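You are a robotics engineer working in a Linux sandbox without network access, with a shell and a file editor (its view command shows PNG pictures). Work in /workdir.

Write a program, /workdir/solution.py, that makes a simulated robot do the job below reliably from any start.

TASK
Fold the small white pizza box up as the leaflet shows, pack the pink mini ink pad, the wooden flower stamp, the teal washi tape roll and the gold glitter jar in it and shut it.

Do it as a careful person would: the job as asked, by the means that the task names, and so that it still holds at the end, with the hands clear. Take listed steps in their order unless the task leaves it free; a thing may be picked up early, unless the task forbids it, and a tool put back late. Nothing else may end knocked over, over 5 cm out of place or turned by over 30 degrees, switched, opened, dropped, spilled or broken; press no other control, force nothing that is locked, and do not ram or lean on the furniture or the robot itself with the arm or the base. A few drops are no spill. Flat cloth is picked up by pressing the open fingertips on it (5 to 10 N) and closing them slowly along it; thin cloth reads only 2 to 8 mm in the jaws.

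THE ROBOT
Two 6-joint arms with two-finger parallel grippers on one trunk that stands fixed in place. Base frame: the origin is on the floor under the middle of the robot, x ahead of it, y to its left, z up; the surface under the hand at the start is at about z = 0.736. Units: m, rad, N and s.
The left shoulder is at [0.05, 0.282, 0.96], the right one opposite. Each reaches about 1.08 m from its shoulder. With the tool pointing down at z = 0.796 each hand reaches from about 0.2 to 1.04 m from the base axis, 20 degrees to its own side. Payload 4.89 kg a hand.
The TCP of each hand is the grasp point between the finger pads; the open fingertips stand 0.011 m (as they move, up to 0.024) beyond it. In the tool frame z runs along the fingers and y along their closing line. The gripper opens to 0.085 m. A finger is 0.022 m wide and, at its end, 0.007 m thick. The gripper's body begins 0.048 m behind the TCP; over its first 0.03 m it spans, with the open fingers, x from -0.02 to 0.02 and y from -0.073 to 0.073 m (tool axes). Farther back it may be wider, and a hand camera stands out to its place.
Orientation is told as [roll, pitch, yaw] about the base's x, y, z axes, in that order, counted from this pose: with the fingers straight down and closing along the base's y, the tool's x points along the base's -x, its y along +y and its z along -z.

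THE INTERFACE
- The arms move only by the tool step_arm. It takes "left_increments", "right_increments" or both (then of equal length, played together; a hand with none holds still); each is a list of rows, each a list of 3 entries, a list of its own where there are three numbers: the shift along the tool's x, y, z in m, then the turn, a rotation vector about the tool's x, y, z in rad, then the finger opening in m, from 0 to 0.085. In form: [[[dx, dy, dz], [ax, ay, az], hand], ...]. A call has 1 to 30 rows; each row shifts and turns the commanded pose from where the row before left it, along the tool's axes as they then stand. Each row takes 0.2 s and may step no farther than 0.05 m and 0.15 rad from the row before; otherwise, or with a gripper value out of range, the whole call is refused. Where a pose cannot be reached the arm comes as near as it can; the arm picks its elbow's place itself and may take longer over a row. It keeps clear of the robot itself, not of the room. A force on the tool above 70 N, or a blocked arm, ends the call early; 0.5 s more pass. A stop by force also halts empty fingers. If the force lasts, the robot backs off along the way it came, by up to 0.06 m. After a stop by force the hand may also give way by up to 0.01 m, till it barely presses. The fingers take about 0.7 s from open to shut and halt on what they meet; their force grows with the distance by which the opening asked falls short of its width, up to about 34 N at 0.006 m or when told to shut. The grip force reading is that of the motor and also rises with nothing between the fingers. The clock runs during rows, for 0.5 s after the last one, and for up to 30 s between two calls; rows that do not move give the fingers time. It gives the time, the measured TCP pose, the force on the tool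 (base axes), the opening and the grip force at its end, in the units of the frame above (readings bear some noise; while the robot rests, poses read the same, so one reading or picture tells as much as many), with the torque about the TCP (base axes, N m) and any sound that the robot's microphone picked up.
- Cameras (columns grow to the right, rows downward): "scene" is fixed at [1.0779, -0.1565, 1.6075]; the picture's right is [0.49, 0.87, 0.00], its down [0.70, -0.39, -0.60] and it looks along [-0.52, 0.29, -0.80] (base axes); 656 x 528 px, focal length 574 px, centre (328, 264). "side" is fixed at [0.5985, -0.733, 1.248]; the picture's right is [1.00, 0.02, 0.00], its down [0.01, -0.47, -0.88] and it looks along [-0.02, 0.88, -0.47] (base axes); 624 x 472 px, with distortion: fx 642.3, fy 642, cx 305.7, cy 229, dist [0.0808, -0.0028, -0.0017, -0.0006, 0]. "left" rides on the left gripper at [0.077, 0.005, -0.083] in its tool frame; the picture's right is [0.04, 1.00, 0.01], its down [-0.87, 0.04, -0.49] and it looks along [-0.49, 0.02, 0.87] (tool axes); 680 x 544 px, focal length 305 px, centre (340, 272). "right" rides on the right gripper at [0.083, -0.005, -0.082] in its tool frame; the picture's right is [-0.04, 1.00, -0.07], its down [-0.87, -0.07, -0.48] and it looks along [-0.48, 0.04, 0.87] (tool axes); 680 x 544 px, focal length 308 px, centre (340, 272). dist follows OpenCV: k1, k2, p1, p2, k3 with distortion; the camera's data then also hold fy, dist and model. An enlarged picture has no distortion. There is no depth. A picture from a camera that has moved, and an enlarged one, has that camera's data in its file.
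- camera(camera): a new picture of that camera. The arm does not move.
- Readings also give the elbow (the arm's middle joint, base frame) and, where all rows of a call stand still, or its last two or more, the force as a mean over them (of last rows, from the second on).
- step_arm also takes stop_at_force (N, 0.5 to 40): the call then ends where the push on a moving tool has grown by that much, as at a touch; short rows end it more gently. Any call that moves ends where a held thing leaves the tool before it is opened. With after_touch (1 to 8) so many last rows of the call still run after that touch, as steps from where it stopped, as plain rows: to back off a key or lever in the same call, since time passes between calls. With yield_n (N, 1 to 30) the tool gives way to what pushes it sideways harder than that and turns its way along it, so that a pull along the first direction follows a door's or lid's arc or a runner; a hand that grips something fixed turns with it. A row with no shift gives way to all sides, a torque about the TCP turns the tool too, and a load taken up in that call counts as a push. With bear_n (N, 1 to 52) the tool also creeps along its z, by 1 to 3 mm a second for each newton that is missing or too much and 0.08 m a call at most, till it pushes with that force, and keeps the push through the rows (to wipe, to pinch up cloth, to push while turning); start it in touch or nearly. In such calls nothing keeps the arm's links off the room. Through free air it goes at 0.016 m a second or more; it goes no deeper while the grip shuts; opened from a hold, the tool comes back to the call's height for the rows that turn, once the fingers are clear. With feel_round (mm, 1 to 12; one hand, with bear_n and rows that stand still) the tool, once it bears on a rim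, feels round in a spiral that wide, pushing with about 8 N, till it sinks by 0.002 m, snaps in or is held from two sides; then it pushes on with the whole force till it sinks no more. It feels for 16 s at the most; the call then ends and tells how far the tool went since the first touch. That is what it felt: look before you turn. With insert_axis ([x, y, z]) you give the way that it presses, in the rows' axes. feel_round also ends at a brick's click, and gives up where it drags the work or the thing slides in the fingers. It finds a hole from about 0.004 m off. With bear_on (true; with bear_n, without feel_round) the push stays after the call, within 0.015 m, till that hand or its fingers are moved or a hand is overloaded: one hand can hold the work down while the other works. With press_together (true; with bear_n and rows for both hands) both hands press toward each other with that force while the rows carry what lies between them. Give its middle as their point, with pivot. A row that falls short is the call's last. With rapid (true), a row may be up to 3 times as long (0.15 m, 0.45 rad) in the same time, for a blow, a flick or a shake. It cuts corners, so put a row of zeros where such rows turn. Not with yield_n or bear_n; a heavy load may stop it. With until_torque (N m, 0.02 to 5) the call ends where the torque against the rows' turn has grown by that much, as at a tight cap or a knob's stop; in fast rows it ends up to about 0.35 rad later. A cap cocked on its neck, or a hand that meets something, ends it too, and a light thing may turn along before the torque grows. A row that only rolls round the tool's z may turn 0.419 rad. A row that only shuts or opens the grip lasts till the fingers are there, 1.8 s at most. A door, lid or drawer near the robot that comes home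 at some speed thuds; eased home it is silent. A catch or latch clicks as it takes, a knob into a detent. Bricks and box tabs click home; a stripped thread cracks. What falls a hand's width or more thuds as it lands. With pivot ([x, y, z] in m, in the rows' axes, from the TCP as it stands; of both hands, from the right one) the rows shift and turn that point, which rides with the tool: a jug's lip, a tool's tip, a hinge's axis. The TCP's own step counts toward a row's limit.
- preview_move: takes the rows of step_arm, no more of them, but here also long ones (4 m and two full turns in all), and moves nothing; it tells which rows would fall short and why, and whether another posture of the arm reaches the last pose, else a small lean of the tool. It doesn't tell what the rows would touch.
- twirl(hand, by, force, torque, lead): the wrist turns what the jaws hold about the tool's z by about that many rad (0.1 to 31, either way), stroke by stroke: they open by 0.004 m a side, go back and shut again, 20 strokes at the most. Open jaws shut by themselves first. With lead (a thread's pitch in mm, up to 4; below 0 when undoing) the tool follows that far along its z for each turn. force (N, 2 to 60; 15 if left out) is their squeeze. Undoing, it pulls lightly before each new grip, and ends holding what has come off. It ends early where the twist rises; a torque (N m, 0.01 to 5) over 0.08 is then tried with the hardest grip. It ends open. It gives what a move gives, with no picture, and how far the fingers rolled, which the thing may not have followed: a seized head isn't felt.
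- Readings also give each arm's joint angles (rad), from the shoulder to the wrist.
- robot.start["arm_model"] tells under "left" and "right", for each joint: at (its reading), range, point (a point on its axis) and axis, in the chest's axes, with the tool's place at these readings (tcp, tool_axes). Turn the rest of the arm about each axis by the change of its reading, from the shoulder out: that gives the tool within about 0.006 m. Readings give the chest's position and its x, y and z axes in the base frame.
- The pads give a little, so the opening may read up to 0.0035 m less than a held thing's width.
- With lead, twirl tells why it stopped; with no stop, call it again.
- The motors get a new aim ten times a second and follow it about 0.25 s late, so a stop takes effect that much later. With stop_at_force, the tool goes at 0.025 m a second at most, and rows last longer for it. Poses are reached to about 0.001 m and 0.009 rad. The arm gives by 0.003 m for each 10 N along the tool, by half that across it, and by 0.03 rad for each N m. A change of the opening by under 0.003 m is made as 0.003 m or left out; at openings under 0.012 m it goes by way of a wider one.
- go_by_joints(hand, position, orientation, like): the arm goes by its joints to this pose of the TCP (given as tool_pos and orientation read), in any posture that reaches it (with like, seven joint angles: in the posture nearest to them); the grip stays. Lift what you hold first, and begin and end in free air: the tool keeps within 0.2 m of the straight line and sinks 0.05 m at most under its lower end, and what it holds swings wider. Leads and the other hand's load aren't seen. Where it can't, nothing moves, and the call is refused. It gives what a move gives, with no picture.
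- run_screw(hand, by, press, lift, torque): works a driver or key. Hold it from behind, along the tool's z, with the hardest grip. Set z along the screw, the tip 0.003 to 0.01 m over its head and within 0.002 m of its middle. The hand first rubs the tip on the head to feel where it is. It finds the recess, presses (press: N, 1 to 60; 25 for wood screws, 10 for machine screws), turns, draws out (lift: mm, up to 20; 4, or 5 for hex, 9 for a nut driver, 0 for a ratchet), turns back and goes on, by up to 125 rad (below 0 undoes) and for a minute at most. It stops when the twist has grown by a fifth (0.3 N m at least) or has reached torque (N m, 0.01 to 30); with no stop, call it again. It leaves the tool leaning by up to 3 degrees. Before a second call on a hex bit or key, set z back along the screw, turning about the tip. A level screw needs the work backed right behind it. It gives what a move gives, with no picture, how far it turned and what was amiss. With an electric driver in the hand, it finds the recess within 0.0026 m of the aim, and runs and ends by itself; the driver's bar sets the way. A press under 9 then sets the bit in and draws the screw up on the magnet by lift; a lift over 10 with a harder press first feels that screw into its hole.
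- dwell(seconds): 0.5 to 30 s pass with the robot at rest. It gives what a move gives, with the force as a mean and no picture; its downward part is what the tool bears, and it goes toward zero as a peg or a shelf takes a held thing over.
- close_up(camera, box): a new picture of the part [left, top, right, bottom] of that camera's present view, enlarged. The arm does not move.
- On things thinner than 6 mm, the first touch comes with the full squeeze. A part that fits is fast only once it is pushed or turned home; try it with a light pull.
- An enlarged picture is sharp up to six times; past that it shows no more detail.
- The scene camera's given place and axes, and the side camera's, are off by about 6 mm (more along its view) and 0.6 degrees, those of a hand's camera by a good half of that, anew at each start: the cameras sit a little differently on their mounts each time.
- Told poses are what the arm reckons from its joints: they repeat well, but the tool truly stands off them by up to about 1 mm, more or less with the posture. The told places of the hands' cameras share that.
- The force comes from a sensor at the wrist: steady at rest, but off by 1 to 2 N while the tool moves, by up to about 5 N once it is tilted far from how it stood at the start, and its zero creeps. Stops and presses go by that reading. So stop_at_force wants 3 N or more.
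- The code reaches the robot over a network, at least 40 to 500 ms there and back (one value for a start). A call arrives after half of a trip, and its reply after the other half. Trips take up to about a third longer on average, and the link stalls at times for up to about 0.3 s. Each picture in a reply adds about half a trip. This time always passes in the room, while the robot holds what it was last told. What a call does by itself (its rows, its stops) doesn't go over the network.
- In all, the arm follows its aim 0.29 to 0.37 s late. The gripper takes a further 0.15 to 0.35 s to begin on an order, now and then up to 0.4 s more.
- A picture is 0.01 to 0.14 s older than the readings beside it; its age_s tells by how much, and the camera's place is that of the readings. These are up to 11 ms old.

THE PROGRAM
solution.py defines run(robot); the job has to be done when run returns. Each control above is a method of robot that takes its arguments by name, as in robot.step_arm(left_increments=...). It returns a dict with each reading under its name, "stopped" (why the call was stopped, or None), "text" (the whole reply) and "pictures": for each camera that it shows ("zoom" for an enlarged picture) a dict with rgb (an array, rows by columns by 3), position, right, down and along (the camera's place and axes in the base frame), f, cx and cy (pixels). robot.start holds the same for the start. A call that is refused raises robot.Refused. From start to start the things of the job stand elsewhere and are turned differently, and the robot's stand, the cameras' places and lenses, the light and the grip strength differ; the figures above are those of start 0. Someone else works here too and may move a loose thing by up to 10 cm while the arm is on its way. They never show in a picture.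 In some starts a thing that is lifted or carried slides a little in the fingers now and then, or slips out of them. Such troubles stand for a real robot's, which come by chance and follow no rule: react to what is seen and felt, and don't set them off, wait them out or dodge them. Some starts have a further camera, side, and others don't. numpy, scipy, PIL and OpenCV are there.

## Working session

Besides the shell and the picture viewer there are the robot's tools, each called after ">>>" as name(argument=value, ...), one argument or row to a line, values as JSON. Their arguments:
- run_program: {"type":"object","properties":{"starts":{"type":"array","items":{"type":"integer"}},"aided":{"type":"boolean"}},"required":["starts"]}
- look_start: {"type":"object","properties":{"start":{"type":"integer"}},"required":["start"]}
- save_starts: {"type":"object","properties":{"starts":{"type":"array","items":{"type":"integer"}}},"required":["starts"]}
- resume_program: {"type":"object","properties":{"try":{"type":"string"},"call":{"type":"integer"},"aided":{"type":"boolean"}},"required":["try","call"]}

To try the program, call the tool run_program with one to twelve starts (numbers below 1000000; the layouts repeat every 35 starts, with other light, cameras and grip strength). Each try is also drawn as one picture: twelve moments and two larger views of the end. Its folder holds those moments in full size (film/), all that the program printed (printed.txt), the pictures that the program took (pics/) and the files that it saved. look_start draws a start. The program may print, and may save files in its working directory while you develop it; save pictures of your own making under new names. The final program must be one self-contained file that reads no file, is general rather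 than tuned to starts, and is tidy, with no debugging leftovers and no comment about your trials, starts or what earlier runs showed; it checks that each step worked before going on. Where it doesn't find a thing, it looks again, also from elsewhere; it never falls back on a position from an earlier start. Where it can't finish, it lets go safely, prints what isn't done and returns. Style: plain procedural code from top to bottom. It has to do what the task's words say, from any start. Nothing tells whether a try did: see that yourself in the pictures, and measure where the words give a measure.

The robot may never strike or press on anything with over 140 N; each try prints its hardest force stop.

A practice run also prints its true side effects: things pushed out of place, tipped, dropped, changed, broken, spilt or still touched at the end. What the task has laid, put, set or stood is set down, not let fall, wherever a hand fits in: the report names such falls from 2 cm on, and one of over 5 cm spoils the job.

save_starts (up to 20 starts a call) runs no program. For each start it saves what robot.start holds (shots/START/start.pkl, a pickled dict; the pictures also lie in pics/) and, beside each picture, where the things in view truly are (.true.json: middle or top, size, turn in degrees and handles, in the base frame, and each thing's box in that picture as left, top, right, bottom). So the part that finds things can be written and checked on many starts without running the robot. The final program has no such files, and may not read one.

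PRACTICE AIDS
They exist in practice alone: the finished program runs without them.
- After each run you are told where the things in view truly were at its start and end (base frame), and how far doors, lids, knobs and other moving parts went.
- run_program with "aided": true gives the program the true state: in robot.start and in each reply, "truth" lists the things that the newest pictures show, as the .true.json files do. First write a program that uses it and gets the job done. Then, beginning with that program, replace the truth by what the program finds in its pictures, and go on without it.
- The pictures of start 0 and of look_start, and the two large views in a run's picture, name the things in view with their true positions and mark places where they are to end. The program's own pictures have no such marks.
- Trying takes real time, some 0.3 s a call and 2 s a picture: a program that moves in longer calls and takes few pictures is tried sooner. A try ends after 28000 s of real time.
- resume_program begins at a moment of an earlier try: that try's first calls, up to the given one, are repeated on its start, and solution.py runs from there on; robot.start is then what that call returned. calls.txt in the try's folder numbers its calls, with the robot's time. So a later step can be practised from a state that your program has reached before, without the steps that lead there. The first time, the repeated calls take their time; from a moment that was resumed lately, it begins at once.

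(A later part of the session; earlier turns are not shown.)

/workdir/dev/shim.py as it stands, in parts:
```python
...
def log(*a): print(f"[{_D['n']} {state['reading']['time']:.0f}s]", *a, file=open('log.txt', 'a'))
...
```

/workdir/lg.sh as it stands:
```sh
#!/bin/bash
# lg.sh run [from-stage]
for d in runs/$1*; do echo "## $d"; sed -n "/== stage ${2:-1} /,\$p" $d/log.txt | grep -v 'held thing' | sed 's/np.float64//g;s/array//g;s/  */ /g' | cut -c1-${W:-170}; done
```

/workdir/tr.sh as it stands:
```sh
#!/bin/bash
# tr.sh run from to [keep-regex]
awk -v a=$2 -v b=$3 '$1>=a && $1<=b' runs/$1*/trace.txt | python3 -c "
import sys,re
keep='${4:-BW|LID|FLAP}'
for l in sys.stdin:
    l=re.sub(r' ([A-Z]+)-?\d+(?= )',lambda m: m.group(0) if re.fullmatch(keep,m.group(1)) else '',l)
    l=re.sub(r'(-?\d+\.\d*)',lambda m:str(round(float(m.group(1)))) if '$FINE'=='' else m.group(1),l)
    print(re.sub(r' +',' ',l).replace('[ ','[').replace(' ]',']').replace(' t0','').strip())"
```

>>> run_program(
  starts=[66,43,36,48,62,53,38,40],
  aided=true,
)

```text
start 66: the program ran to its end; ended at 1264 s after 483 calls; force stops 0; side effects: none; picture: runs/051_start66/film.png
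truly, at the start (base frame, m): small white pizza box middle [0.804, 0.173, 0.75], turned -17.0 degrees; pink mini ink pad middle [0.752, -0.158, 0.768], turned -124.0 degrees; small white pizza box inside top [0.804, 0.175, 0.752], turned -17.0 degrees; wooden flower stamp middle [0.742, -0.065, 0.77], turned 165.0 degrees; teal washi tape roll middle [0.815, -0.12, 0.766], turned 39.0 degrees; gold glitter jar middle [0.803, -0.06, 0.77], turned 9.0 degrees; small white pizza box left side middle [0.712, 0.2, 0.75], turned to 0.0 degrees (shut 90.0, open 0.0); small white pizza box left back ear middle [0.741, 0.297, 0.75], turned to 0.0 degrees (shut 90.0, open 0.0); small white pizza box left front ear middle [0.683, 0.102, 0.75], turned to -0.0 degrees (shut 90.0, open 0.0); small white pizza box left lid wing middle [0.778, 0.389, 0.75], turned to 0.0 degrees (shut 90.0, open 0.0); small white pizza box back wall middle [0.833, 0.27, 0.75], turned to -0.0 degrees (shut 90.0, open 0.0); small white pizza box front wall middle [0.775, 0.076, 0.75], turned to -0.0 degrees (shut 90.0, open 0.0); small white pizza box wall top middle [0.768, 0.054, 0.75], turned to 0.0 degrees (shut 90.0, open 0.0); small white pizza box inner wall middle [0.762, 0.032, 0.75], turned to 0.0 degrees (shut 90.0, open 0.0); small white pizza box lid middle [0.86, 0.362, 0.75], turned to 0.0 degrees (shut 90.0, open 0.0); small goods board middle [0.786, -0.101, 0.753], turned 100.0 degrees
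truly, at the end (base frame, m): small white pizza box middle [0.68, 0.112, 0.75], turned -85.0 degrees; pink mini ink pad middle [0.712, 0.145, 0.763], turned -174.0 degrees; small white pizza box inside top [0.682, 0.112, 0.752], turned -85.0 degrees; wooden flower stamp middle [0.645, 0.147, 0.765], turned -85.0 degrees; teal washi tape roll middle [0.653, 0.079, 0.761], turned -5.0 degrees; gold glitter jar middle [0.72, 0.079, 0.766], turned 64.0 degrees; small white pizza box left lid wing middle [0.678, 0.184, 0.773], turned to 89.9 degrees (shut 90.0, open 0.0); small white pizza box right lid wing middle [0.69, 0.042, 0.773], turned to 93.3 degrees (shut 90.0, open 0.0); small white pizza box left side middle [0.674, 0.189, 0.77], turned to 89.0 degrees (shut 90.0, open 0.0); small white pizza box right side middle [0.687, 0.036, 0.77], turned to 89.0 degrees (shut 90.0, open 0.0); small white pizza box lid middle [0.687, 0.113, 0.788], turned to 93.0 degrees (shut 90.0, open 0.0); small white pizza box left back ear middle [0.754, 0.173, 0.77], turned to 89.3 degrees (shut 90.0, open 0.0); small white pizza box right back ear middle [0.763, 0.064, 0.77], turned to 89.3 degrees (shut 90.0, open 0.0); small white pizza box wall top middle [0.602, 0.105, 0.79], turned to 76.5 degrees (shut 90.0, open 0.0); small white pizza box left front ear middle [0.598, 0.158, 0.77], turned to 89.5 degrees (shut 90.0, open 0.0); small white pizza box right front ear middle [0.607, 0.053, 0.77], turned to 89.5 degrees (shut 90.0, open 0.0)
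truly, parts that move: small white pizza box left side turns from 90 (shut) to 0 (open) degrees: 0 at the start, 0 to 144.9 on the way, 89 at the end; small white pizza box left back ear turns from 90 (shut) to 0 (open) degrees: 0 at the start, -25.2 to 154.9 on the way, 89.3 at the end; small white pizza box left front ear turns from 90 (shut) to 0 (open) degrees: -0 at the start, -25.2 to 152.7 on the way, 89.5 at the end; small white pizza box left lid wing turns from 90 (shut) to 0 (open) degrees: 0 at the start, 0 to 162.1 on the way, 89.9 at the end; small white pizza box back wall turns from 90 (shut) to 0 (open) degrees: -0 at the start, -0.8 to 90.6 on the way, 88 at the end; small white pizza box front wall turns from 90 (shut) to 0 (open) degrees: -0 at the start, -0.1 to 90.8 on the way, 89.4 at the end; small white pizza box wall top turns from 90 (shut) to 0 (open) degrees: 0 at the start, -0.4 to 79.3 on the way, 76.5 at the end; small white pizza box inner wall turns from 90 (shut) to 0 (open) degrees: 0 at the start, -0.4 to 125.7 on the way, 102.1 at the end
The box is folded, packed and shut.

start 43: the program ran to its end; ended at 1162 s after 471 calls; force stops 0; side effects: none; picture: runs/051_start43/film.png
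truly, at the start (base frame, m): small white pizza box middle [0.429, 0.288, 0.744], turned -88.0 degrees; pink mini ink pad middle [0.453, -0.023, 0.762], turned -47.0 degrees; small white pizza box inside top [0.431, 0.288, 0.746], turned -88.0 degrees; wooden flower stamp middle [0.39, 0.023, 0.764], turned -88.0 degrees; teal washi tape roll middle [0.509, 0.022, 0.76], turned 164.0 degrees; gold glitter jar middle [0.458, 0.087, 0.764], turned 89.0 degrees; small goods board middle [0.451, 0.015, 0.747], turned 120.0 degrees; small white pizza box left lid wing middle [0.625, 0.383, 0.744], turned to 0.0 degrees (shut 90.0, open 0.0); small white pizza box left back ear middle [0.525, 0.388, 0.744], turned to 0.0 degrees (shut 90.0, open 0.0); pizza box leaflet middle [0.903, 0.38, 0.875], turned -79.0 degrees; small white pizza box lid middle [0.626, 0.296, 0.744], turned to 0.0 degrees (shut 90.0, open 0.0); small white pizza box lid flap middle [0.717, 0.3, 0.744], turned to 0.0 degrees (shut 90.0, open 0.0); small white pizza box back wall middle [0.53, 0.292, 0.744], turned to -0.0 degrees (shut 90.0, open 0.0); small white pizza box right back ear middle [0.533, 0.196, 0.744], turned to 0.0 degrees (shut 90.0, open 0.0); small white pizza box left side middle [0.425, 0.384, 0.744], turned to 0.0 degrees (shut 90.0, open 0.0); small white pizza box right lid wing middle [0.632, 0.209, 0.744], turned to 0.0 degrees (shut 90.0, open 0.0)
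truly, at the end (base frame, m): small white pizza box middle [0.48, 0.253, 0.744], turned -81.0 degrees; pink mini ink pad middle [0.509, 0.287, 0.757], turned -82.0 degrees; small white pizza box inside top [0.482, 0.253, 0.746], turned -81.0 degrees; wooden flower stamp middle [0.443, 0.284, 0.759], turned -81.0 degrees; teal washi tape roll middle [0.455, 0.218, 0.756], turned 123.0 degrees; gold glitter jar middle [0.522, 0.218, 0.759], turned 135.0 degrees; small white pizza box right lid wing middle [0.496, 0.184, 0.766], turned to 95.3 degrees (shut 90.0, open 0.0); small white pizza box left lid wing middle [0.474, 0.324, 0.766], turned to 95.3 degrees (shut 90.0, open 0.0); small white pizza box right side middle [0.492, 0.177, 0.764], turned to 89.3 degrees (shut 90.0, open 0.0); small white pizza box left side middle [0.469, 0.329, 0.764], turned to 89.3 degrees (shut 90.0, open 0.0); small white pizza box lid middle [0.487, 0.254, 0.78], turned to 94.5 degrees (shut 90.0, open 0.0); small white pizza box left back ear middle [0.549, 0.319, 0.764], turned to 90.6 degrees (shut 90.0, open 0.0); small white pizza box right back ear middle [0.566, 0.211, 0.764], turned to 90.7 degrees (shut 90.0, open 0.0); small white pizza box wall top middle [0.403, 0.241, 0.784], turned to 78.7 degrees (shut 90.0, open 0.0); small white pizza box right front ear middle [0.411, 0.189, 0.764], turned to 89.5 degrees (shut 90.0, open 0.0); small white pizza box left front ear middle [0.395, 0.293, 0.764], turned to 89.5 degrees (shut 90.0, open 0.0)
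truly, parts that move: small white pizza box left lid wing turns from 90 (shut) to 0 (open) degrees: 0 at the start, 0 to 159.6 on the way, 95.3 at the end; small white pizza box left back ear turns from 90 (shut) to 0 (open) degrees: 0 at the start, -22.4 to 155.7 on the way, 90.6 at the end; small white pizza box lid turns from 90 (shut) to 0 (open) degrees: 0 at the start, 0 to 94.5 on the way, 94.5 at the end; small white pizza box lid flap turns from 90 (shut) to 0 (open) degrees: 0 at the start, 0 to 108.9 on the way, 85.1 at the end; small white pizza box back wall turns from 90 (shut) to 0 (open) degrees: -0 at the start, -0.8 to 90.6 on the way, 87.6 at the end; small white pizza box right back ear turns from 90 (shut) to 0 (open) degrees: 0 at the start, -18.8 to 154.8 on the way, 90.7 at the end; small white pizza box left side turns from 90 (shut) to 0 (open) degrees: 0 at the start, 0 to 143.8 on the way, 89.3 at the end; small white pizza box right lid wing turns from 90 (shut) to 0 (open) degrees: 0 at the start, 0 to 159.8 on the way, 95.3 at the end
The box is folded, packed and shut.

start 36: the program ran to its end; ended at 1124 s after 443 calls; force stops 0; side effects: none; picture: runs/051_start36/film.png
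truly, at the start (base frame, m): small white pizza box middle [0.42, 0.078, 0.749], turned -52.0 degrees; pink mini ink pad middle [0.506, -0.184, 0.767], turned -54.0 degrees; small white pizza box inside top [0.421, 0.079, 0.75], turned -52.0 degrees; wooden flower stamp middle [0.432, -0.222, 0.769], turned 120.0 degrees; teal washi tape roll middle [0.47, -0.123, 0.766], turned 154.0 degrees; gold glitter jar middle [0.396, -0.144, 0.77], turned 13.0 degrees; small white pizza box lid middle [0.575, 0.2, 0.749], turned to 0.0 degrees (shut 90.0, open 0.0); small white pizza box lid flap middle [0.646, 0.257, 0.749], turned to 0.0 degrees (shut 90.0, open 0.0); small white pizza box right lid wing middle [0.63, 0.134, 0.749], turned to 0.0 degrees (shut 90.0, open 0.0); small white pizza box left lid wing middle [0.523, 0.27, 0.749], turned to 0.0 degrees (shut 90.0, open 0.0); small white pizza box back wall middle [0.499, 0.141, 0.749], turned to -0.0 degrees (shut 90.0, open 0.0); small white pizza box right back ear middle [0.558, 0.065, 0.749], turned to 0.0 degrees (shut 90.0, open 0.0); small white pizza box left back ear middle [0.439, 0.216, 0.749], turned to 0.0 degrees (shut 90.0, open 0.0); small goods board middle [0.444, -0.177, 0.752], turned -152.0 degrees; pizza box leaflet middle [0.845, 0.107, 0.88], turned -87.0 degrees; flowered tea towel middle [0.61, -0.492, 0.769], its own corners [[0.587, -0.344, 0.748], [0.662, -0.468, 0.75], [0.556, -0.575, 0.749], [0.629, -0.49, 0.811]], 22% lying open
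truly, at the end (base frame, m): small white pizza box middle [0.388, 0.093, 0.749], turned -86.0 degrees; pink mini ink pad middle [0.423, 0.125, 0.761], turned -85.0 degrees; small white pizza box inside top [0.39, 0.093, 0.75], turned -86.0 degrees; wooden flower stamp middle [0.357, 0.128, 0.764], turned 94.0 degrees; teal washi tape roll middle [0.363, 0.06, 0.76], turned 69.0 degrees; gold glitter jar middle [0.429, 0.057, 0.764], turned 57.0 degrees; small white pizza box left lid wing middle [0.385, 0.163, 0.773], turned to 96.2 degrees (shut 90.0, open 0.0); small white pizza box right lid wing middle [0.396, 0.023, 0.773], turned to 96.9 degrees (shut 90.0, open 0.0); small white pizza box left side middle [0.383, 0.169, 0.768], turned to 88.8 degrees (shut 90.0, open 0.0); small white pizza box right side middle [0.394, 0.016, 0.768], turned to 88.8 degrees (shut 90.0, open 0.0); small white pizza box lid middle [0.393, 0.093, 0.788], turned to 89.8 degrees (shut 90.0, open 0.0); small white pizza box right back ear middle [0.471, 0.044, 0.769], turned to 89.7 degrees (shut 90.0, open 0.0); small white pizza box left back ear middle [0.463, 0.153, 0.769], turned to 89.7 degrees (shut 90.0, open 0.0); small white pizza box wall top middle [0.31, 0.087, 0.789], turned to 77.2 degrees (shut 90.0, open 0.0); small white pizza box left front ear middle [0.306, 0.139, 0.769], turned to 89.5 degrees (shut 90.0, open 0.0); small white pizza box right front ear middle [0.314, 0.034, 0.769], turned to 89.5 degrees (shut 90.0, open 0.0)
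truly, parts that move: small white pizza box lid turns from 90 (shut) to 0 (open) degrees: 0 at the start, 0 to 89.8 on the way, 89.8 at the end; small white pizza box lid flap turns from 90 (shut) to 0 (open) degrees: 0 at the start, 0 to 110.9 on the way, 90.4 at the end; small white pizza box right lid wing turns from 90 (shut) to 0 (open) degrees: 0 at the start, 0 to 162 on the way, 96.9 at the end; small white pizza box left lid wing turns from 90 (shut) to 0 (open) degrees: 0 at the start, 0 to 161.1 on the way, 96.2 at the end; small white pizza box back wall turns from 90 (shut) to 0 (open) degrees: -0 at the start, -0.8 to 90.8 on the way, 90.3 at the end; small white pizza box right back ear turns from 90 (shut) to 0 (open) degrees: 0 at the start, -25.8 to 151.7 on the way, 89.7 at the end; small white pizza box left back ear turns from 90 (shut) to 0 (open) degrees: 0 at the start, -23.7 to 156.3 on the way, 89.7 at the end; small white pizza box left side turns from 90 (shut) to 0 (open) degrees: 0 at the start, 0 to 144.3 on the way, 88.8 at the end
The box is folded, packed and shut.

start 48: the program ran to its end; ended at 1454 s after 500 calls; force stops 0; side effects: none; picture: runs/051_start48/film.png
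truly, at the start (base frame, m): small white pizza box middle [0.782, 0.181, 0.733], turned -140.0 degrees; pink mini ink pad middle [0.776, -0.109, 0.751], turned 178.0 degrees; small white pizza box inside top [0.783, 0.179, 0.734], turned -140.0 degrees; wooden flower stamp middle [0.736, -0.168, 0.752], turned -12.0 degrees; teal washi tape roll middle [0.677, -0.101, 0.749], turned -171.0 degrees; gold glitter jar middle [0.634, -0.171, 0.754], turned 174.0 degrees; small goods board middle [0.708, -0.132, 0.735], turned -113.0 degrees; small white pizza box right front ear middle [0.642, 0.198, 0.733], turned to 0.0 degrees (shut 90.0, open 0.0); small white pizza box inner wall middle [0.688, 0.294, 0.733], turned to 0.0 degrees (shut 90.0, open 0.0); small white pizza box wall top middle [0.702, 0.276, 0.733], turned to 0.0 degrees (shut 90.0, open 0.0); small white pizza box front wall middle [0.717, 0.259, 0.733], turned to -0.0 degrees (shut 90.0, open 0.0); small white pizza box right side middle [0.707, 0.119, 0.733], turned to 0.0 degrees (shut 90.0, open 0.0); small white pizza box right lid wing middle [0.842, -0.028, 0.733], turned to 0.0 degrees (shut 90.0, open 0.0); small white pizza box left front ear middle [0.79, 0.321, 0.733], turned to 0.0 degrees (shut 90.0, open 0.0); flowered tea towel middle [0.761, -0.5, 0.752], its own corners [[0.777, -0.351, 0.732], [0.818, -0.49, 0.734], [0.688, -0.567, 0.732], [0.78, -0.503, 0.795]], 22% lying open; small white pizza box right back ear middle [0.772, 0.042, 0.733], turned to 0.0 degrees (shut 90.0, open 0.0)
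truly, at the end (base frame, m): small white pizza box middle [0.616, 0.125, 0.733], turned -86.0 degrees; pink mini ink pad middle [0.649, 0.158, 0.745], turned 95.0 degrees; small white pizza box inside top [0.618, 0.125, 0.734], turned -86.0 degrees; wooden flower stamp middle [0.581, 0.161, 0.747], turned 94.0 degrees; teal washi tape roll middle [0.589, 0.093, 0.744], turned 143.0 degrees; gold glitter jar middle [0.655, 0.089, 0.748], turned -142.0 degrees; small white pizza box left lid wing middle [0.614, 0.197, 0.756], turned to 89.8 degrees (shut 90.0, open 0.0); small white pizza box right lid wing middle [0.625, 0.054, 0.756], turned to 94.4 degrees (shut 90.0, open 0.0); small white pizza box left side middle [0.611, 0.201, 0.752], turned to 89.0 degrees (shut 90.0, open 0.0); small white pizza box right side middle [0.622, 0.048, 0.752], turned to 89.1 degrees (shut 90.0, open 0.0); small white pizza box lid middle [0.622, 0.125, 0.77], turned to 92.4 degrees (shut 90.0, open 0.0); small white pizza box left back ear middle [0.691, 0.185, 0.752], turned to 89.4 degrees (shut 90.0, open 0.0); small white pizza box right back ear middle [0.698, 0.076, 0.752], turned to 91.3 degrees (shut 90.0, open 0.0); small white pizza box wall top middle [0.538, 0.119, 0.773], turned to 75.9 degrees (shut 90.0, open 0.0); small white pizza box left front ear middle [0.534, 0.171, 0.753], turned to 89.5 degrees (shut 90.0, open 0.0); small white pizza box right front ear middle [0.542, 0.066, 0.752], turned to 89.5 degrees (shut 90.0, open 0.0)
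truly, parts that move: small white pizza box right front ear turns from 90 (shut) to 0 (open) degrees: 0 at the start, -17.9 to 155.1 on the way, 89.5 at the end; small white pizza box inner wall turns from 90 (shut) to 0 (open) degrees: 0 at the start, 0 to 126.9 on the way, 102.8 at the end; small white pizza box wall top turns from 90 (shut) to 0 (open) degrees: 0 at the start, 0 to 79.9 on the way, 75.9 at the end; small white pizza box front wall turns from 90 (shut) to 0 (open) degrees: -0 at the start, -0.1 to 90.8 on the way, 89.4 at the end; small white pizza box right side turns from 90 (shut) to 0 (open) degrees: 0 at the start, 0 to 142.2 on the way, 89.1 at the end; small white pizza box right lid wing turns from 90 (shut) to 0 (open) degrees: 0 at the start, 0 to 157.9 on the way, 94.4 at the end; small white pizza box left front ear turns from 90 (shut) to 0 (open) degrees: 0 at the start, -18 to 154.7 on the way, 89.5 at the end; small white pizza box right back ear turns from 90 (shut) to 0 (open) degrees: 0 at the start, -17.9 to 154.3 on the way, 91.3 at the end
The box is folded, packed and shut.

start 62: the program ran to its end; ended at 1349 s after 528 calls; force stops 0; side effects: none; picture: runs/051_start62/film.png
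truly, at the start (base frame, m): small white pizza box middle [0.823, 0.204, 0.748], turned -5.0 degrees; pink mini ink pad middle [0.746, -0.119, 0.765], turned 162.0 degrees; small white pizza box inside top [0.823, 0.205, 0.75], turned -5.0 degrees; wooden flower stamp middle [0.651, -0.193, 0.767], turned 176.0 degrees; teal washi tape roll middle [0.648, -0.067, 0.765], turned 26.0 degrees; gold glitter jar middle [0.629, -0.123, 0.769], turned 140.0 degrees; small white pizza box left back ear middle [0.737, 0.312, 0.748], turned to 0.0 degrees (shut 90.0, open 0.0); small white pizza box left side middle [0.727, 0.212, 0.748], turned to 0.0 degrees (shut 90.0, open 0.0); small white pizza box left lid wing middle [0.755, 0.41, 0.748], turned to 0.0 degrees (shut 90.0, open 0.0); small goods board middle [0.671, -0.127, 0.751], turned -136.0 degrees; small white pizza box left front ear middle [0.718, 0.11, 0.748], turned to -0.0 degrees (shut 90.0, open 0.0); small white pizza box back wall middle [0.832, 0.304, 0.748], turned to -0.0 degrees (shut 90.0, open 0.0); small white pizza box lid middle [0.841, 0.4, 0.748], turned to 0.0 degrees (shut 90.0, open 0.0); flowered tea towel middle [0.777, -0.473, 0.768], its own corners [[0.788, -0.324, 0.748], [0.833, -0.461, 0.749], [0.706, -0.542, 0.748], [0.796, -0.475, 0.81]], 22% lying open
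truly, at the end (base frame, m): small white pizza box middle [0.607, 0.124, 0.748], turned -86.0 degrees; pink mini ink pad middle [0.639, 0.156, 0.76], turned 94.0 degrees; small white pizza box inside top [0.609, 0.124, 0.75], turned -86.0 degrees; wooden flower stamp middle [0.571, 0.158, 0.762], turned -86.0 degrees; teal washi tape roll middle [0.58, 0.089, 0.759], turned -15.0 degrees; gold glitter jar middle [0.644, 0.086, 0.764], turned -171.0 degrees; small white pizza box left lid wing middle [0.606, 0.196, 0.77], turned to 90.2 degrees (shut 90.0, open 0.0); small white pizza box right lid wing middle [0.617, 0.053, 0.77], turned to 93.2 degrees (shut 90.0, open 0.0); small white pizza box left side middle [0.601, 0.2, 0.768], turned to 89.2 degrees (shut 90.0, open 0.0); small white pizza box right side middle [0.613, 0.047, 0.768], turned to 89.2 degrees (shut 90.0, open 0.0); small white pizza box lid middle [0.614, 0.124, 0.785], turned to 94.0 degrees (shut 90.0, open 0.0); small white pizza box left back ear middle [0.681, 0.184, 0.768], turned to 90.7 degrees (shut 90.0, open 0.0); small white pizza box right back ear middle [0.689, 0.075, 0.768], turned to 90.6 degrees (shut 90.0, open 0.0); small white pizza box wall top middle [0.529, 0.117, 0.788], turned to 75.9 degrees (shut 90.0, open 0.0); small white pizza box right front ear middle [0.533, 0.065, 0.768], turned to 89.5 degrees (shut 90.0, open 0.0); small white pizza box left front ear middle [0.525, 0.17, 0.768], turned to 89.5 degrees (shut 90.0, open 0.0)
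truly, parts that move: small white pizza box left back ear turns from 90 (shut) to 0 (open) degrees: 0 at the start, -24.6 to 153.4 on the way, 90.7 at the end; small white pizza box left side turns from 90 (shut) to 0 (open) degrees: 0 at the start, 0 to 144.6 on the way, 89.2 at the end; small white pizza box left lid wing turns from 90 (shut) to 0 (open) degrees: 0 at the start, 0 to 160.5 on the way, 90.2 at the end; small white pizza box left front ear turns from 90 (shut) to 0 (open) degrees: -0 at the start, -24.6 to 151.3 on the way, 89.5 at the end; small white pizza box back wall turns from 90 (shut) to 0 (open) degrees: -0 at the start, -0.8 to 90.6 on the way, 87.6 at the end; small white pizza box lid turns from 90 (shut) to 0 (open) degrees: 0 at the start, -0.9 to 94 on the way, 94 at the end; small white pizza box front wall turns from 90 (shut) to 0 (open) degrees: -0 at the start, -0.3 to 90.8 on the way, 89.4 at the end; small white pizza box wall top turns from 90 (shut) to 0 (open) degrees: 0 at the start, 0 to 80 on the way, 75.9 at the end
The box is folded, packed and shut.

start 53: the program ran to its end; ended at 1082 s after 446 calls; force stops 0; side effects: none; picture: runs/051_start53/film.png
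truly, at the start (base frame, m): small white pizza box middle [0.553, 0.279, 0.75], turned -89.0 degrees; pink mini ink pad middle [0.408, -0.024, 0.768], turned -64.0 degrees; small white pizza box inside top [0.555, 0.279, 0.752], turned -89.0 degrees; wooden flower stamp middle [0.406, 0.052, 0.769], turned 38.0 degrees; teal washi tape roll middle [0.503, -0.027, 0.767], turned -70.0 degrees; gold glitter jar middle [0.485, 0.056, 0.771], turned 73.0 degrees; small white pizza box left side middle [0.55, 0.375, 0.75], turned to 0.0 degrees (shut 90.0, open 0.0); small white pizza box left back ear middle [0.651, 0.377, 0.75], turned to 0.0 degrees (shut 90.0, open 0.0); small white pizza box back wall middle [0.654, 0.281, 0.75], turned to -0.0 degrees (shut 90.0, open 0.0); small white pizza box left front ear middle [0.448, 0.372, 0.75], turned to 0.0 degrees (shut 90.0, open 0.0); small white pizza box front wall middle [0.452, 0.276, 0.75], turned to -0.0 degrees (shut 90.0, open 0.0); small white pizza box left lid wing middle [0.75, 0.371, 0.75], turned to 0.0 degrees (shut 90.0, open 0.0); small white pizza box wall top middle [0.429, 0.275, 0.75], turned to 0.0 degrees (shut 90.0, open 0.0); small white pizza box lid middle [0.75, 0.284, 0.75], turned to 0.0 degrees (shut 90.0, open 0.0); small white pizza box right side middle [0.555, 0.183, 0.75], turned to 0.0 degrees (shut 90.0, open 0.0); small white pizza box inner wall middle [0.406, 0.275, 0.75], turned to 0.0 degrees (shut 90.0, open 0.0)
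truly, at the end (base frame, m): small white pizza box middle [0.533, 0.246, 0.75], turned -81.0 degrees; pink mini ink pad middle [0.562, 0.282, 0.763], turned -81.0 degrees; small white pizza box inside top [0.535, 0.246, 0.752], turned -81.0 degrees; wooden flower stamp middle [0.495, 0.279, 0.764], turned 99.0 degrees; teal washi tape roll middle [0.509, 0.211, 0.762], turned -110.0 degrees; gold glitter jar middle [0.574, 0.214, 0.766], turned 122.0 degrees; small white pizza box right lid wing middle [0.548, 0.177, 0.773], turned to 95.2 degrees (shut 90.0, open 0.0); small white pizza box left lid wing middle [0.526, 0.316, 0.773], turned to 96.8 degrees (shut 90.0, open 0.0); small white pizza box right side middle [0.545, 0.17, 0.77], turned to 89.2 degrees (shut 90.0, open 0.0); small white pizza box left side middle [0.521, 0.322, 0.77], turned to 89.2 degrees (shut 90.0, open 0.0); small white pizza box lid middle [0.539, 0.247, 0.787], turned to 93.7 degrees (shut 90.0, open 0.0); small white pizza box left back ear middle [0.602, 0.312, 0.77], turned to 90.6 degrees (shut 90.0, open 0.0); small white pizza box right back ear middle [0.619, 0.204, 0.77], turned to 90.6 degrees (shut 90.0, open 0.0); small white pizza box wall top middle [0.455, 0.233, 0.79], turned to 77.6 degrees (shut 90.0, open 0.0); small white pizza box right front ear middle [0.464, 0.182, 0.77], turned to 89.5 degrees (shut 90.0, open 0.0); small white pizza box left front ear middle [0.447, 0.285, 0.77], turned to 89.5 degrees (shut 90.0, open 0.0)
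truly, parts that move: small white pizza box left side turns from 90 (shut) to 0 (open) degrees: 0 at the start, 0 to 144.4 on the way, 89.2 at the end; small white pizza box left back ear turns from 90 (shut) to 0 (open) degrees: 0 at the start, -24.1 to 155 on the way, 90.6 at the end; small white pizza box back wall turns from 90 (shut) to 0 (open) degrees: -0 at the start, -0.8 to 90.6 on the way, 87.8 at the end; small white pizza box left front ear turns from 90 (shut) to 0 (open) degrees: 0 at the start, -24.1 to 152.4 on the way, 89.5 at the end; small white pizza box front wall turns from 90 (shut) to 0 (open) degrees: -0 at the start, -0.1 to 90.8 on the way, 89.4 at the end; small white pizza box left lid wing turns from 90 (shut) to 0 (open) degrees: 0 at the start, 0 to 161.8 on the way, 96.8 at the end; small white pizza box wall top turns from 90 (shut) to 0 (open) degrees: 0 at the start, -0.1 to 80.1 on the way, 77.6 at the end; small white pizza box lid turns from 90 (shut) to 0 (open) degrees: 0 at the start, -0.1 to 93.7 on the way, 93.7 at the end
The box is folded, packed and shut.

start 38: the program ran to its end; ended at 1117 s after 445 calls; force stops 0; side effects: none; picture: runs/051_start38/film.png
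truly, at the start (base frame, m): small white pizza box middle [0.398, 0.11, 0.742], turned -98.0 degrees; pink mini ink pad middle [0.478, -0.207, 0.76], turned -171.0 degrees; small white pizza box inside top [0.4, 0.11, 0.743], turned -98.0 degrees; wooden flower stamp middle [0.422, -0.152, 0.761], turned -141.0 degrees; teal washi tape roll middle [0.536, -0.162, 0.758], turned 83.0 degrees; gold glitter jar middle [0.5, -0.101, 0.761], turned 170.0 degrees; small white pizza box left back ear middle [0.512, 0.19, 0.742], turned to 0.0 degrees (shut 90.0, open 0.0); small white pizza box left lid wing middle [0.609, 0.167, 0.742], turned to 0.0 degrees (shut 90.0, open 0.0); small white pizza box back wall middle [0.499, 0.095, 0.742], turned to -0.0 degrees (shut 90.0, open 0.0); flowered tea towel middle [0.671, -0.497, 0.761], its own corners [[0.637, -0.351, 0.741], [0.721, -0.469, 0.742], [0.624, -0.584, 0.741], [0.69, -0.493, 0.804]], 22% lying open; small white pizza box lid middle [0.593, 0.081, 0.742], turned to 0.0 degrees (shut 90.0, open 0.0); small white pizza box left side middle [0.413, 0.206, 0.742], turned to 0.0 degrees (shut 90.0, open 0.0); small white pizza box right back ear middle [0.484, 0.001, 0.742], turned to 0.0 degrees (shut 90.0, open 0.0); small white pizza box lid flap middle [0.684, 0.068, 0.742], turned to 0.0 degrees (shut 90.0, open 0.0); small white pizza box right lid wing middle [0.583, -0.005, 0.742], turned to 0.0 degrees (shut 90.0, open 0.0); small white pizza box right side middle [0.384, 0.015, 0.742], turned to 0.0 degrees (shut 90.0, open 0.0)
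truly, at the end (base frame, m): small white pizza box middle [0.419, 0.109, 0.742], turned -87.0 degrees; pink mini ink pad middle [0.452, 0.14, 0.754], turned -177.0 degrees; small white pizza box inside top [0.42, 0.109, 0.743], turned -87.0 degrees; wooden flower stamp middle [0.385, 0.144, 0.756], turned -87.0 degrees; teal washi tape roll middle [0.391, 0.078, 0.752], turned 36.0 degrees; gold glitter jar middle [0.457, 0.072, 0.756], turned -147.0 degrees; small white pizza box left lid wing middle [0.42, 0.179, 0.764], turned to 96.7 degrees (shut 90.0, open 0.0); small white pizza box right lid wing middle [0.427, 0.039, 0.763], turned to 95.8 degrees (shut 90.0, open 0.0); small white pizza box left side middle [0.415, 0.186, 0.761], turned to 89.3 degrees (shut 90.0, open 0.0); small white pizza box right side middle [0.423, 0.032, 0.761], turned to 89.3 degrees (shut 90.0, open 0.0); small white pizza box lid middle [0.426, 0.109, 0.778], turned to 94.5 degrees (shut 90.0, open 0.0); small white pizza box left back ear middle [0.494, 0.167, 0.761], turned to 89.9 degrees (shut 90.0, open 0.0); small white pizza box right back ear middle [0.5, 0.059, 0.761], turned to 89.9 degrees (shut 90.0, open 0.0); small white pizza box wall top middle [0.34, 0.105, 0.781], turned to 79.6 degrees (shut 90.0, open 0.0); small white pizza box left front ear middle [0.338, 0.157, 0.761], turned to 89.5 degrees (shut 90.0, open 0.0); small white pizza box right front ear middle [0.343, 0.052, 0.761], turned to 89.5 degrees (shut 90.0, open 0.0)
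truly, parts that move: small white pizza box left back ear turns from 90 (shut) to 0 (open) degrees: 0 at the start, -24.7 to 153.8 on the way, 89.9 at the end; small white pizza box left lid wing turns from 90 (shut) to 0 (open) degrees: 0 at the start, 0 to 161.6 on the way, 96.7 at the end; small white pizza box back wall turns from 90 (shut) to 0 (open) degrees: -0 at the start, -0.8 to 90.6 on the way, 87.3 at the end; small white pizza box lid turns from 90 (shut) to 0 (open) degrees: 0 at the start, 0 to 94.5 on the way, 94.5 at the end; small white pizza box left side turns from 90 (shut) to 0 (open) degrees: 0 at the start, 0 to 144.7 on the way, 89.3 at the end; small white pizza box right back ear turns from 90 (shut) to 0 (open) degrees: 0 at the start, -22.2 to 155.3 on the way, 89.9 at the end; small white pizza box lid flap turns from 90 (shut) to 0 (open) degrees: 0 at the start, 0 to 109.4 on the way, 85.1 at the end; small white pizza box right lid wing turns from 90 (shut) to 0 (open) degrees: 0 at the start, 0 to 160.2 on the way, 95.8 at the end
The box is folded, packed and shut.

start 40: the program ran to its end; ended at 1078 s after 443 calls; force stops 0; side effects: none; picture: runs/051_start40/film.png
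truly, at the start (base frame, m): small white pizza box middle [0.58, 0.083, 0.742], turned 16.0 degrees; pink mini ink pad middle [0.449, -0.232, 0.758], turned 139.0 degrees; small white pizza box inside top [0.579, 0.085, 0.743], turned 16.0 degrees; wooden flower stamp middle [0.379, -0.191, 0.76], turned -35.0 degrees; teal washi tape roll middle [0.48, -0.159, 0.759], turned -145.0 degrees; gold glitter jar middle [0.381, -0.11, 0.762], turned -118.0 degrees; small white pizza box right back ear middle [0.643, 0.207, 0.742], turned to 0.0 degrees (shut 90.0, open 0.0); small white pizza box right side middle [0.672, 0.111, 0.742], turned to 0.0 degrees (shut 90.0, open 0.0); small white pizza box back wall middle [0.551, 0.181, 0.742], turned to -0.0 degrees (shut 90.0, open 0.0); small white pizza box right lid wing middle [0.607, 0.3, 0.742], turned to 0.0 degrees (shut 90.0, open 0.0); small white pizza box lid middle [0.524, 0.273, 0.742], turned to 0.0 degrees (shut 90.0, open 0.0); small goods board middle [0.427, -0.182, 0.744], turned 168.0 degrees; small white pizza box right front ear middle [0.701, 0.012, 0.742], turned to -0.0 degrees (shut 90.0, open 0.0); small white pizza box left back ear middle [0.46, 0.153, 0.742], turned to 0.0 degrees (shut 90.0, open 0.0); small white pizza box left side middle [0.488, 0.056, 0.742], turned to 0.0 degrees (shut 90.0, open 0.0); small white pizza box front wall middle [0.608, -0.014, 0.742], turned to -0.0 degrees (shut 90.0, open 0.0)
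truly, at the end (base frame, m): small white pizza box middle [0.534, 0.108, 0.742], turned -83.0 degrees; pink mini ink pad middle [0.567, 0.14, 0.753], turned 96.0 degrees; small white pizza box inside top [0.536, 0.108, 0.743], turned -83.0 degrees; wooden flower stamp middle [0.499, 0.14, 0.755], turned 96.0 degrees; teal washi tape roll middle [0.508, 0.074, 0.754], turned 172.0 degrees; gold glitter jar middle [0.574, 0.071, 0.758], turned -72.0 degrees; small white pizza box right lid wing middle [0.546, 0.038, 0.763], turned to 94.5 degrees (shut 90.0, open 0.0); small white pizza box left lid wing middle [0.53, 0.179, 0.763], turned to 94.7 degrees (shut 90.0, open 0.0); small white pizza box right side middle [0.543, 0.031, 0.761], turned to 89.3 degrees (shut 90.0, open 0.0); small white pizza box left side middle [0.525, 0.184, 0.761], turned to 89.3 degrees (shut 90.0, open 0.0); small white pizza box lid middle [0.54, 0.108, 0.778], turned to 94.1 degrees (shut 90.0, open 0.0); small white pizza box left back ear middle [0.605, 0.171, 0.761], turned to 90.4 degrees (shut 90.0, open 0.0); small white pizza box right back ear middle [0.618, 0.062, 0.761], turned to 90.4 degrees (shut 90.0, open 0.0); small white pizza box wall top middle [0.456, 0.099, 0.781], turned to 77.4 degrees (shut 90.0, open 0.0); small white pizza box right front ear middle [0.462, 0.047, 0.761], turned to 89.5 degrees (shut 90.0, open 0.0); small white pizza box left front ear middle [0.45, 0.151, 0.761], turned to 89.5 degrees (shut 90.0, open 0.0)
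truly, parts that move: small white pizza box right back ear turns from 90 (shut) to 0 (open) degrees: 0 at the start, -21.2 to 153.8 on the way, 90.4 at the end; small white pizza box right side turns from 90 (shut) to 0 (open) degrees: 0 at the start, 0 to 143.4 on the way, 89.3 at the end; small white pizza box back wall turns from 90 (shut) to 0 (open) degrees: -0 at the start, -0.6 to 90.6 on the way, 87.9 at the end; small white pizza box right lid wing turns from 90 (shut) to 0 (open) degrees: 0 at the start, 0 to 158 on the way, 94.5 at the end; small white pizza box lid turns from 90 (shut) to 0 (open) degrees: 0 at the start, 0 to 94.1 on the way, 94.1 at the end; small white pizza box right front ear turns from 90 (shut) to 0 (open) degrees: -0 at the start, -21.2 to 154.1 on the way, 89.5 at the end; small white pizza box left back ear turns from 90 (shut) to 0 (open) degrees: 0 at the start, -23.2 to 154.5 on the way, 90.4 at the end; small white pizza box left side turns from 90 (shut) to 0 (open) degrees: 0 at the start, 0 to 144.1 on the way, 89.3 at the end
The box is folded, packed and shut.
```

```bash
cd /workdir && cp -r src tmp/src_051 && cat > an.py <<'E'
import sys,glob,re
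NORM={'find_blank':0,'turn_blank':1,'fold_panel':2,'fold_ears':1,'make_room_for':0,'fold_front':2,'fold_back_wall':1,'tip_back':1,'pack_things':5,'shut_box':0}
for d in sorted(glob.glob(f'runs/{sys.argv[1]}*')):
    L=open(d+'/log.txt').read().split('== stage ')[1:]; out=[]
    for s in L:
        k,name=s.split()[:2]; n=s.count('look d'); ev=[]
        if n!=NORM[name]: ev.append(f'looks{n}')
        for l in s.split('\n'):
            if '>>' in l and 'held thing' not in l and 'click' not in l: ev.append(l.split()[0]+' '+l.split('>>')[1][3:60])
            if 'held thing' in l and name=='pack_things': ev.append(l.split()[0]+'LOST')
            m=re.search(r'look d \[(.*?)\] q(\S+)',l)
            if m:
                v=[float(x) for x in m.group(1).split()]
                if max(map(abs,v[:2]))>9 or abs(v[2])>3: ev.append(l.split()[0]+f' moved{[round(x) for x in v]}')
                if float(m.group(2))<.73: ev.append('q'+m.group(2))
        if name=='shut_box': ev.append('h'+','.join(re.findall(r'lid_height (\S+)',s)))
        if name=='find_blank' and s.count('search_box')>1: ev.append('again')
        if ev: out.append(f'{k}:{name[:9]} '+' '.join(ev))
    T=open(d+'/trace.txt').read(); F=[(sum(float(x)**2 for x in f.split())**.5,l.split()[0]) for l in T.split('\n') for f in re.findall(r'F\[(.*?)\]',l)]
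    print(d[5:],f'Fmax{max(F)[0]:.0f}@{max(F)[1]}','; '.join(out))
E
python3 an.py 051
```

```text
051_start36 Fmax34@142 9:make_room looks1; 17:shut_box h41.5
051_start38 Fmax36@158 3:fold_pane looks3; 17:shut_box h40.0
051_start40 Fmax33@169 2:turn_blan looks2 [36 moved[-3, 2, 20]; 17:shut_box h40.5
051_start43 Fmax36@171 2:turn_blan looks2 [36 moved[-7, 10, -2]; 9:make_room looks1; 16:pack_thin looks6 [377 stopped in row 4 (right hand): the force on the tool chan; 17:shut_box h39.5
051_start48 Fmax34@184 2:turn_blan looks2 [40 moved[99, 80, -48] [51 moved[11, -2, -2]; 7:make_room looks1; 9:make_room looks1; 14:make_room looks1; 16:pack_thin looks6 [424 stopped in row 5 (right hand): the force on the tool chan; 17:shut_box h41.0
051_start53 Fmax36@159 9:make_room looks1; 17:shut_box h40.0
051_start62 Fmax36@224 2:turn_blan looks5 [47 moved[131, -12, 48] [57 moved[32, -21, 14] [66 moved[10, -10, 6]; 4:fold_pane looks3; 7:make_room looks1; 9:make_room looks1; 10:fold_back q0.69; 14:make_room looks1; 17:shut_box h40.5
051_start66 Fmax35@187 2:turn_blan looks3 [35 moved[12, 11, 4]; 7:make_room looks1; 9:make_room looks1; 14:make_room looks1 q0.71; 17:shut_box h41.0
```

View /workdir/runs/051_start66/film.png

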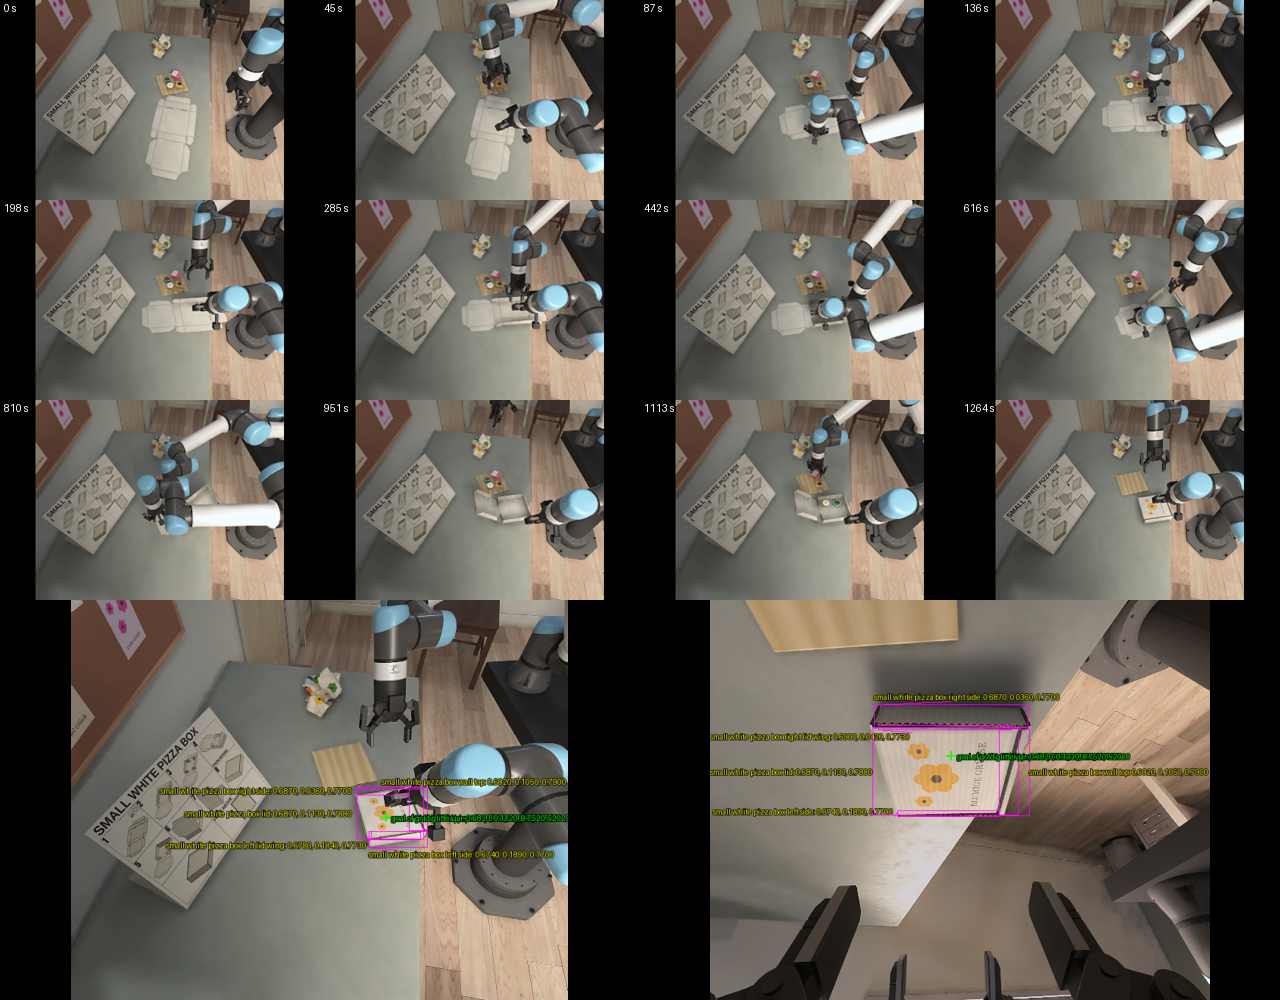

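```bash
cd /workdir && for r in 48 62 40; do W=150 ./lg.sh 051_start$r 2 | sed '/stage 3/,$d'; done; ./tr.sh 051_start48 24 32 X;  ./tr.sh 051_start62 23 62 X | grep -v g85 | grep 'l\['; ./tr.sh 051_start40 24 33 X
```

```text
## runs/051_start48
[24 52s] == stage 2 turn_blank () [ 781.9 180.6 730.9 -140.5]
[24 52s] best_pose [613.9 124.6 730.9 -74. ]
[35 86s] search_box (([ 713.4, 205.4, 730.9, -122.3]), (0.9055926190122588))
[40 96s] look d [ 99.4 80.5 -48.2] q0.94 | true [ 0.2 -0.2 2.1] y-122 t0
[51 126s] look d [10.6 -2. -2.5] q0.95 | true [ 0.5 -0.6 2.1] y-76 t0
## runs/051_start62
[24 45s] == stage 2 turn_blank () [822.3 202. 746.4 -5.2]
[24 45s] best_pose [614.3 138. 746.4 -78. ]
[33 66s] look d [ 5.4 -2.6 0.6] q0.84 | true [0.1 1.9 1.6] y-14 t0
[43 92s] search_box (([745.1, 125.3, 746.4, -29.6]), (0.7975965482065621))
[47 98s] look d [131. -12.5 48.3] q0.79 | true [-0.2 1.7 1.6] y-30 t0
[57 124s] search_box (([646.3, 117.1, 746.4, -63.7]), (0.8313097969022775))
[57 124s] look d [ 32. -20.9 14.3] q0.83 | true [-1.4 1.4 1.6] y-64 t0
[66 146s] look d [ 9.8 -9.7 6. ] q0.85 | true [-1.3 1.4 1.6] y-72 t0
[75 165s] look d [1.6 0.1 1.4] q0.82 | true [-1.6 1.5 1.6] y-77 t0
## runs/051_start40
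[25 44s] == stage 2 turn_blank () [579.8 83.3 739.9 16.4]
[25 44s] best_pose [531.8 107.3 739.9 -86. ]
[36 73s] search_box (([528.7, 109.8, 739.9, -66.2]), (0.8364361773336029))
[36 73s] look d [-3.2 2.5 19.8] q0.84 | true [-0. 0.4 2.1] y-66 t0
[45 92s] look d [-1.2 -1.2 1.7] q0.84 | true [ 0.1 -0.6 2.1] y-84 t0
25 l[-88 -144 104] F[0 0 0] g0 r[109 140 103] F[0 0 0] g0 true [0 0 2] y-140
26 l[-88 -144 8] F[0 0 0] g0 r[109 140 6] F[0 0 0] g0 true [0 0 2] y-140
27 l[-88 -144 2] F[0 0 0] g0 r[109 140 1] F[0 0 0] g0 true [0 0 2] y-140
28 l[145 -211 1] F[0 0 -1] g0 r[94 122 2] F[1 2 4] g0 true [43 -36 2] y-123
29 l[261 -198 2] F[0 0 0] g0 r[83 86 3] F[0 2 5] g0 true [38 -66 2] y-122
30 l[262 -201 4] F[0 0 -1] g0 r[82 93 3] F[0 0 1] g0 true [38 -63 2] y-122
31 l[-84 30 174] F[0 -1 0] g85 r[85 30 174] F[-3 0 -2] g85 true [-50 117 2] y-122
32 l[-90 30 186] F[0 -1 0] g85 r[90 30 185] F[-3 0 -2] g85 true [-50 117 2] y-122
25 l[113 140 103] F[0 0 0] g0 r[-88 -144 103] F[0 0 0] g0 true [0 2 2] y-5
26 l[112 140 6] F[0 0 1] g0 r[-88 -144 6] F[0 0 0] g0 true [0 2 2] y-5
27 l[112 140 1] F[1 0 1] g0 r[-88 -144 1] F[0 0 0] g0 true [0 2 2] y-5
28 l[99 109 0] F[0 1 1] g0 r[-133 -136 1] F[0 -1 0] g0 true [-20 -10 2] y-14
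29 l[106 111 3] F[0 0 0] g0 r[-136 -138 3] F[0 0 0] g0 true [-20 -10 2] y-14
34 l[-109 140 104] F[0 1 1] g0 r[88 -144 103] F[0 0 0] g0 true [0 2 2] y-14
35 l[-109 140 7] F[0 0 0] g0 r[88 -145 6] F[0 0 0] g0 true [0 2 2] y-14
36 l[-109 140 2] F[0 0 0] g0 r[88 -144 0] F[0 0 0] g0 true [0 2 2] y-14
37 l[-100 107 2] F[0 1 3] g0 r[-160 -224 1] F[0 0 0] g0 true [-39 -49 2] y-28
38 l[-90 58 3] F[-1 4 7] g0 r[-258 -235 1] F[0 0 0] g0 true [-36 -80 2] y-29
39 l[-90 63 3] F[0 0 1] g0 r[-260 -238 3] F[0 0 0] g0 true [-37 -76 2] y-30
48 l[-109 141 103] F[0 0 0] g0 r[88 -144 103] F[0 0 0] g0 true [0 2 2] y-30
49 l[-109 139 6] F[0 0 1] g0 r[88 -144 7] F[0 0 0] g0 true [0 2 2] y-30
50 l[-109 139 0] F[0 0 1] g0 r[88 -144 1] F[0 0 0] g0 true [0 2 2] y-30
51 l[-95 134 0] F[0 0 0] g0 r[-119 -199 3] F[3 1 6] g0 true [-72 -34 2] y-57
52 l[-87 113 0] F[0 0 0] g0 r[-170 -212 1] F[0 0 0] g0 true [-82 -55 2] y-64
53 l[-88 119 3] F[0 0 0] g0 r[-171 -215 4] F[0 0 0] g0 true [-82 -54 2] y-64
58 l[-109 140 102] F[0 1 0] g0 r[87 -145 103] F[0 0 0] g0 true [-1 1 2] y-64
59 l[-109 140 6] F[0 1 0] g0 r[88 -145 7] F[0 0 0] g0 true [-1 1 2] y-64
60 l[-109 140 0] F[0 0 1] g0 r[88 -145 1] F[0 0 0] g0 true [-1 1 2] y-64
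61 l[-99 138 0] F[0 1 0] g0 r[14 -177 3] F[1 2 5] g0 true [-22 -10 3] y-72
62 l[-105 143 3] F[0 0 0] g0 r[16 -182 3] F[0 0 0] g0 true [-21 -13 2] y-72
26 l[-109 139 104] F[0 0 0] g0 r[87 -145 103] F[0 0 0] g0 true [0 0 2] y16
27 l[-108 139 7] F[0 0 1] g0 r[87 -144 6] F[0 0 1] g0 true [0 0 2] y16
28 l[-109 139 2] F[0 0 1] g0 r[87 -145 0] F[0 0 2] g0 true [0 0 2] y16
29 l[49 163 3] F[-3 0 7] g0 r[-137 -116 3] F[1 -2 9] g0 true [-45 21 2] y-41
30 l[116 108 3] F[0 1 3] g0 r[-195 -17 3] F[-1 -5 9] g0 true [-40 41 2] y-66
31 l[120 114 4] F[0 -1 0] g0 r[-199 -18 3] F[0 0 1] g0 true [-41 40 2] y-66
32 l[-84 30 175] F[1 -1 0] g85 r[85 31 174] F[-1 0 0] g85 true [-3 -3 2] y-66
33 l[-90 31 185] F[0 -1 -1] g85 r[91 31 185] F[-1 0 0] g85 true [-3 -3 2] y-66
```

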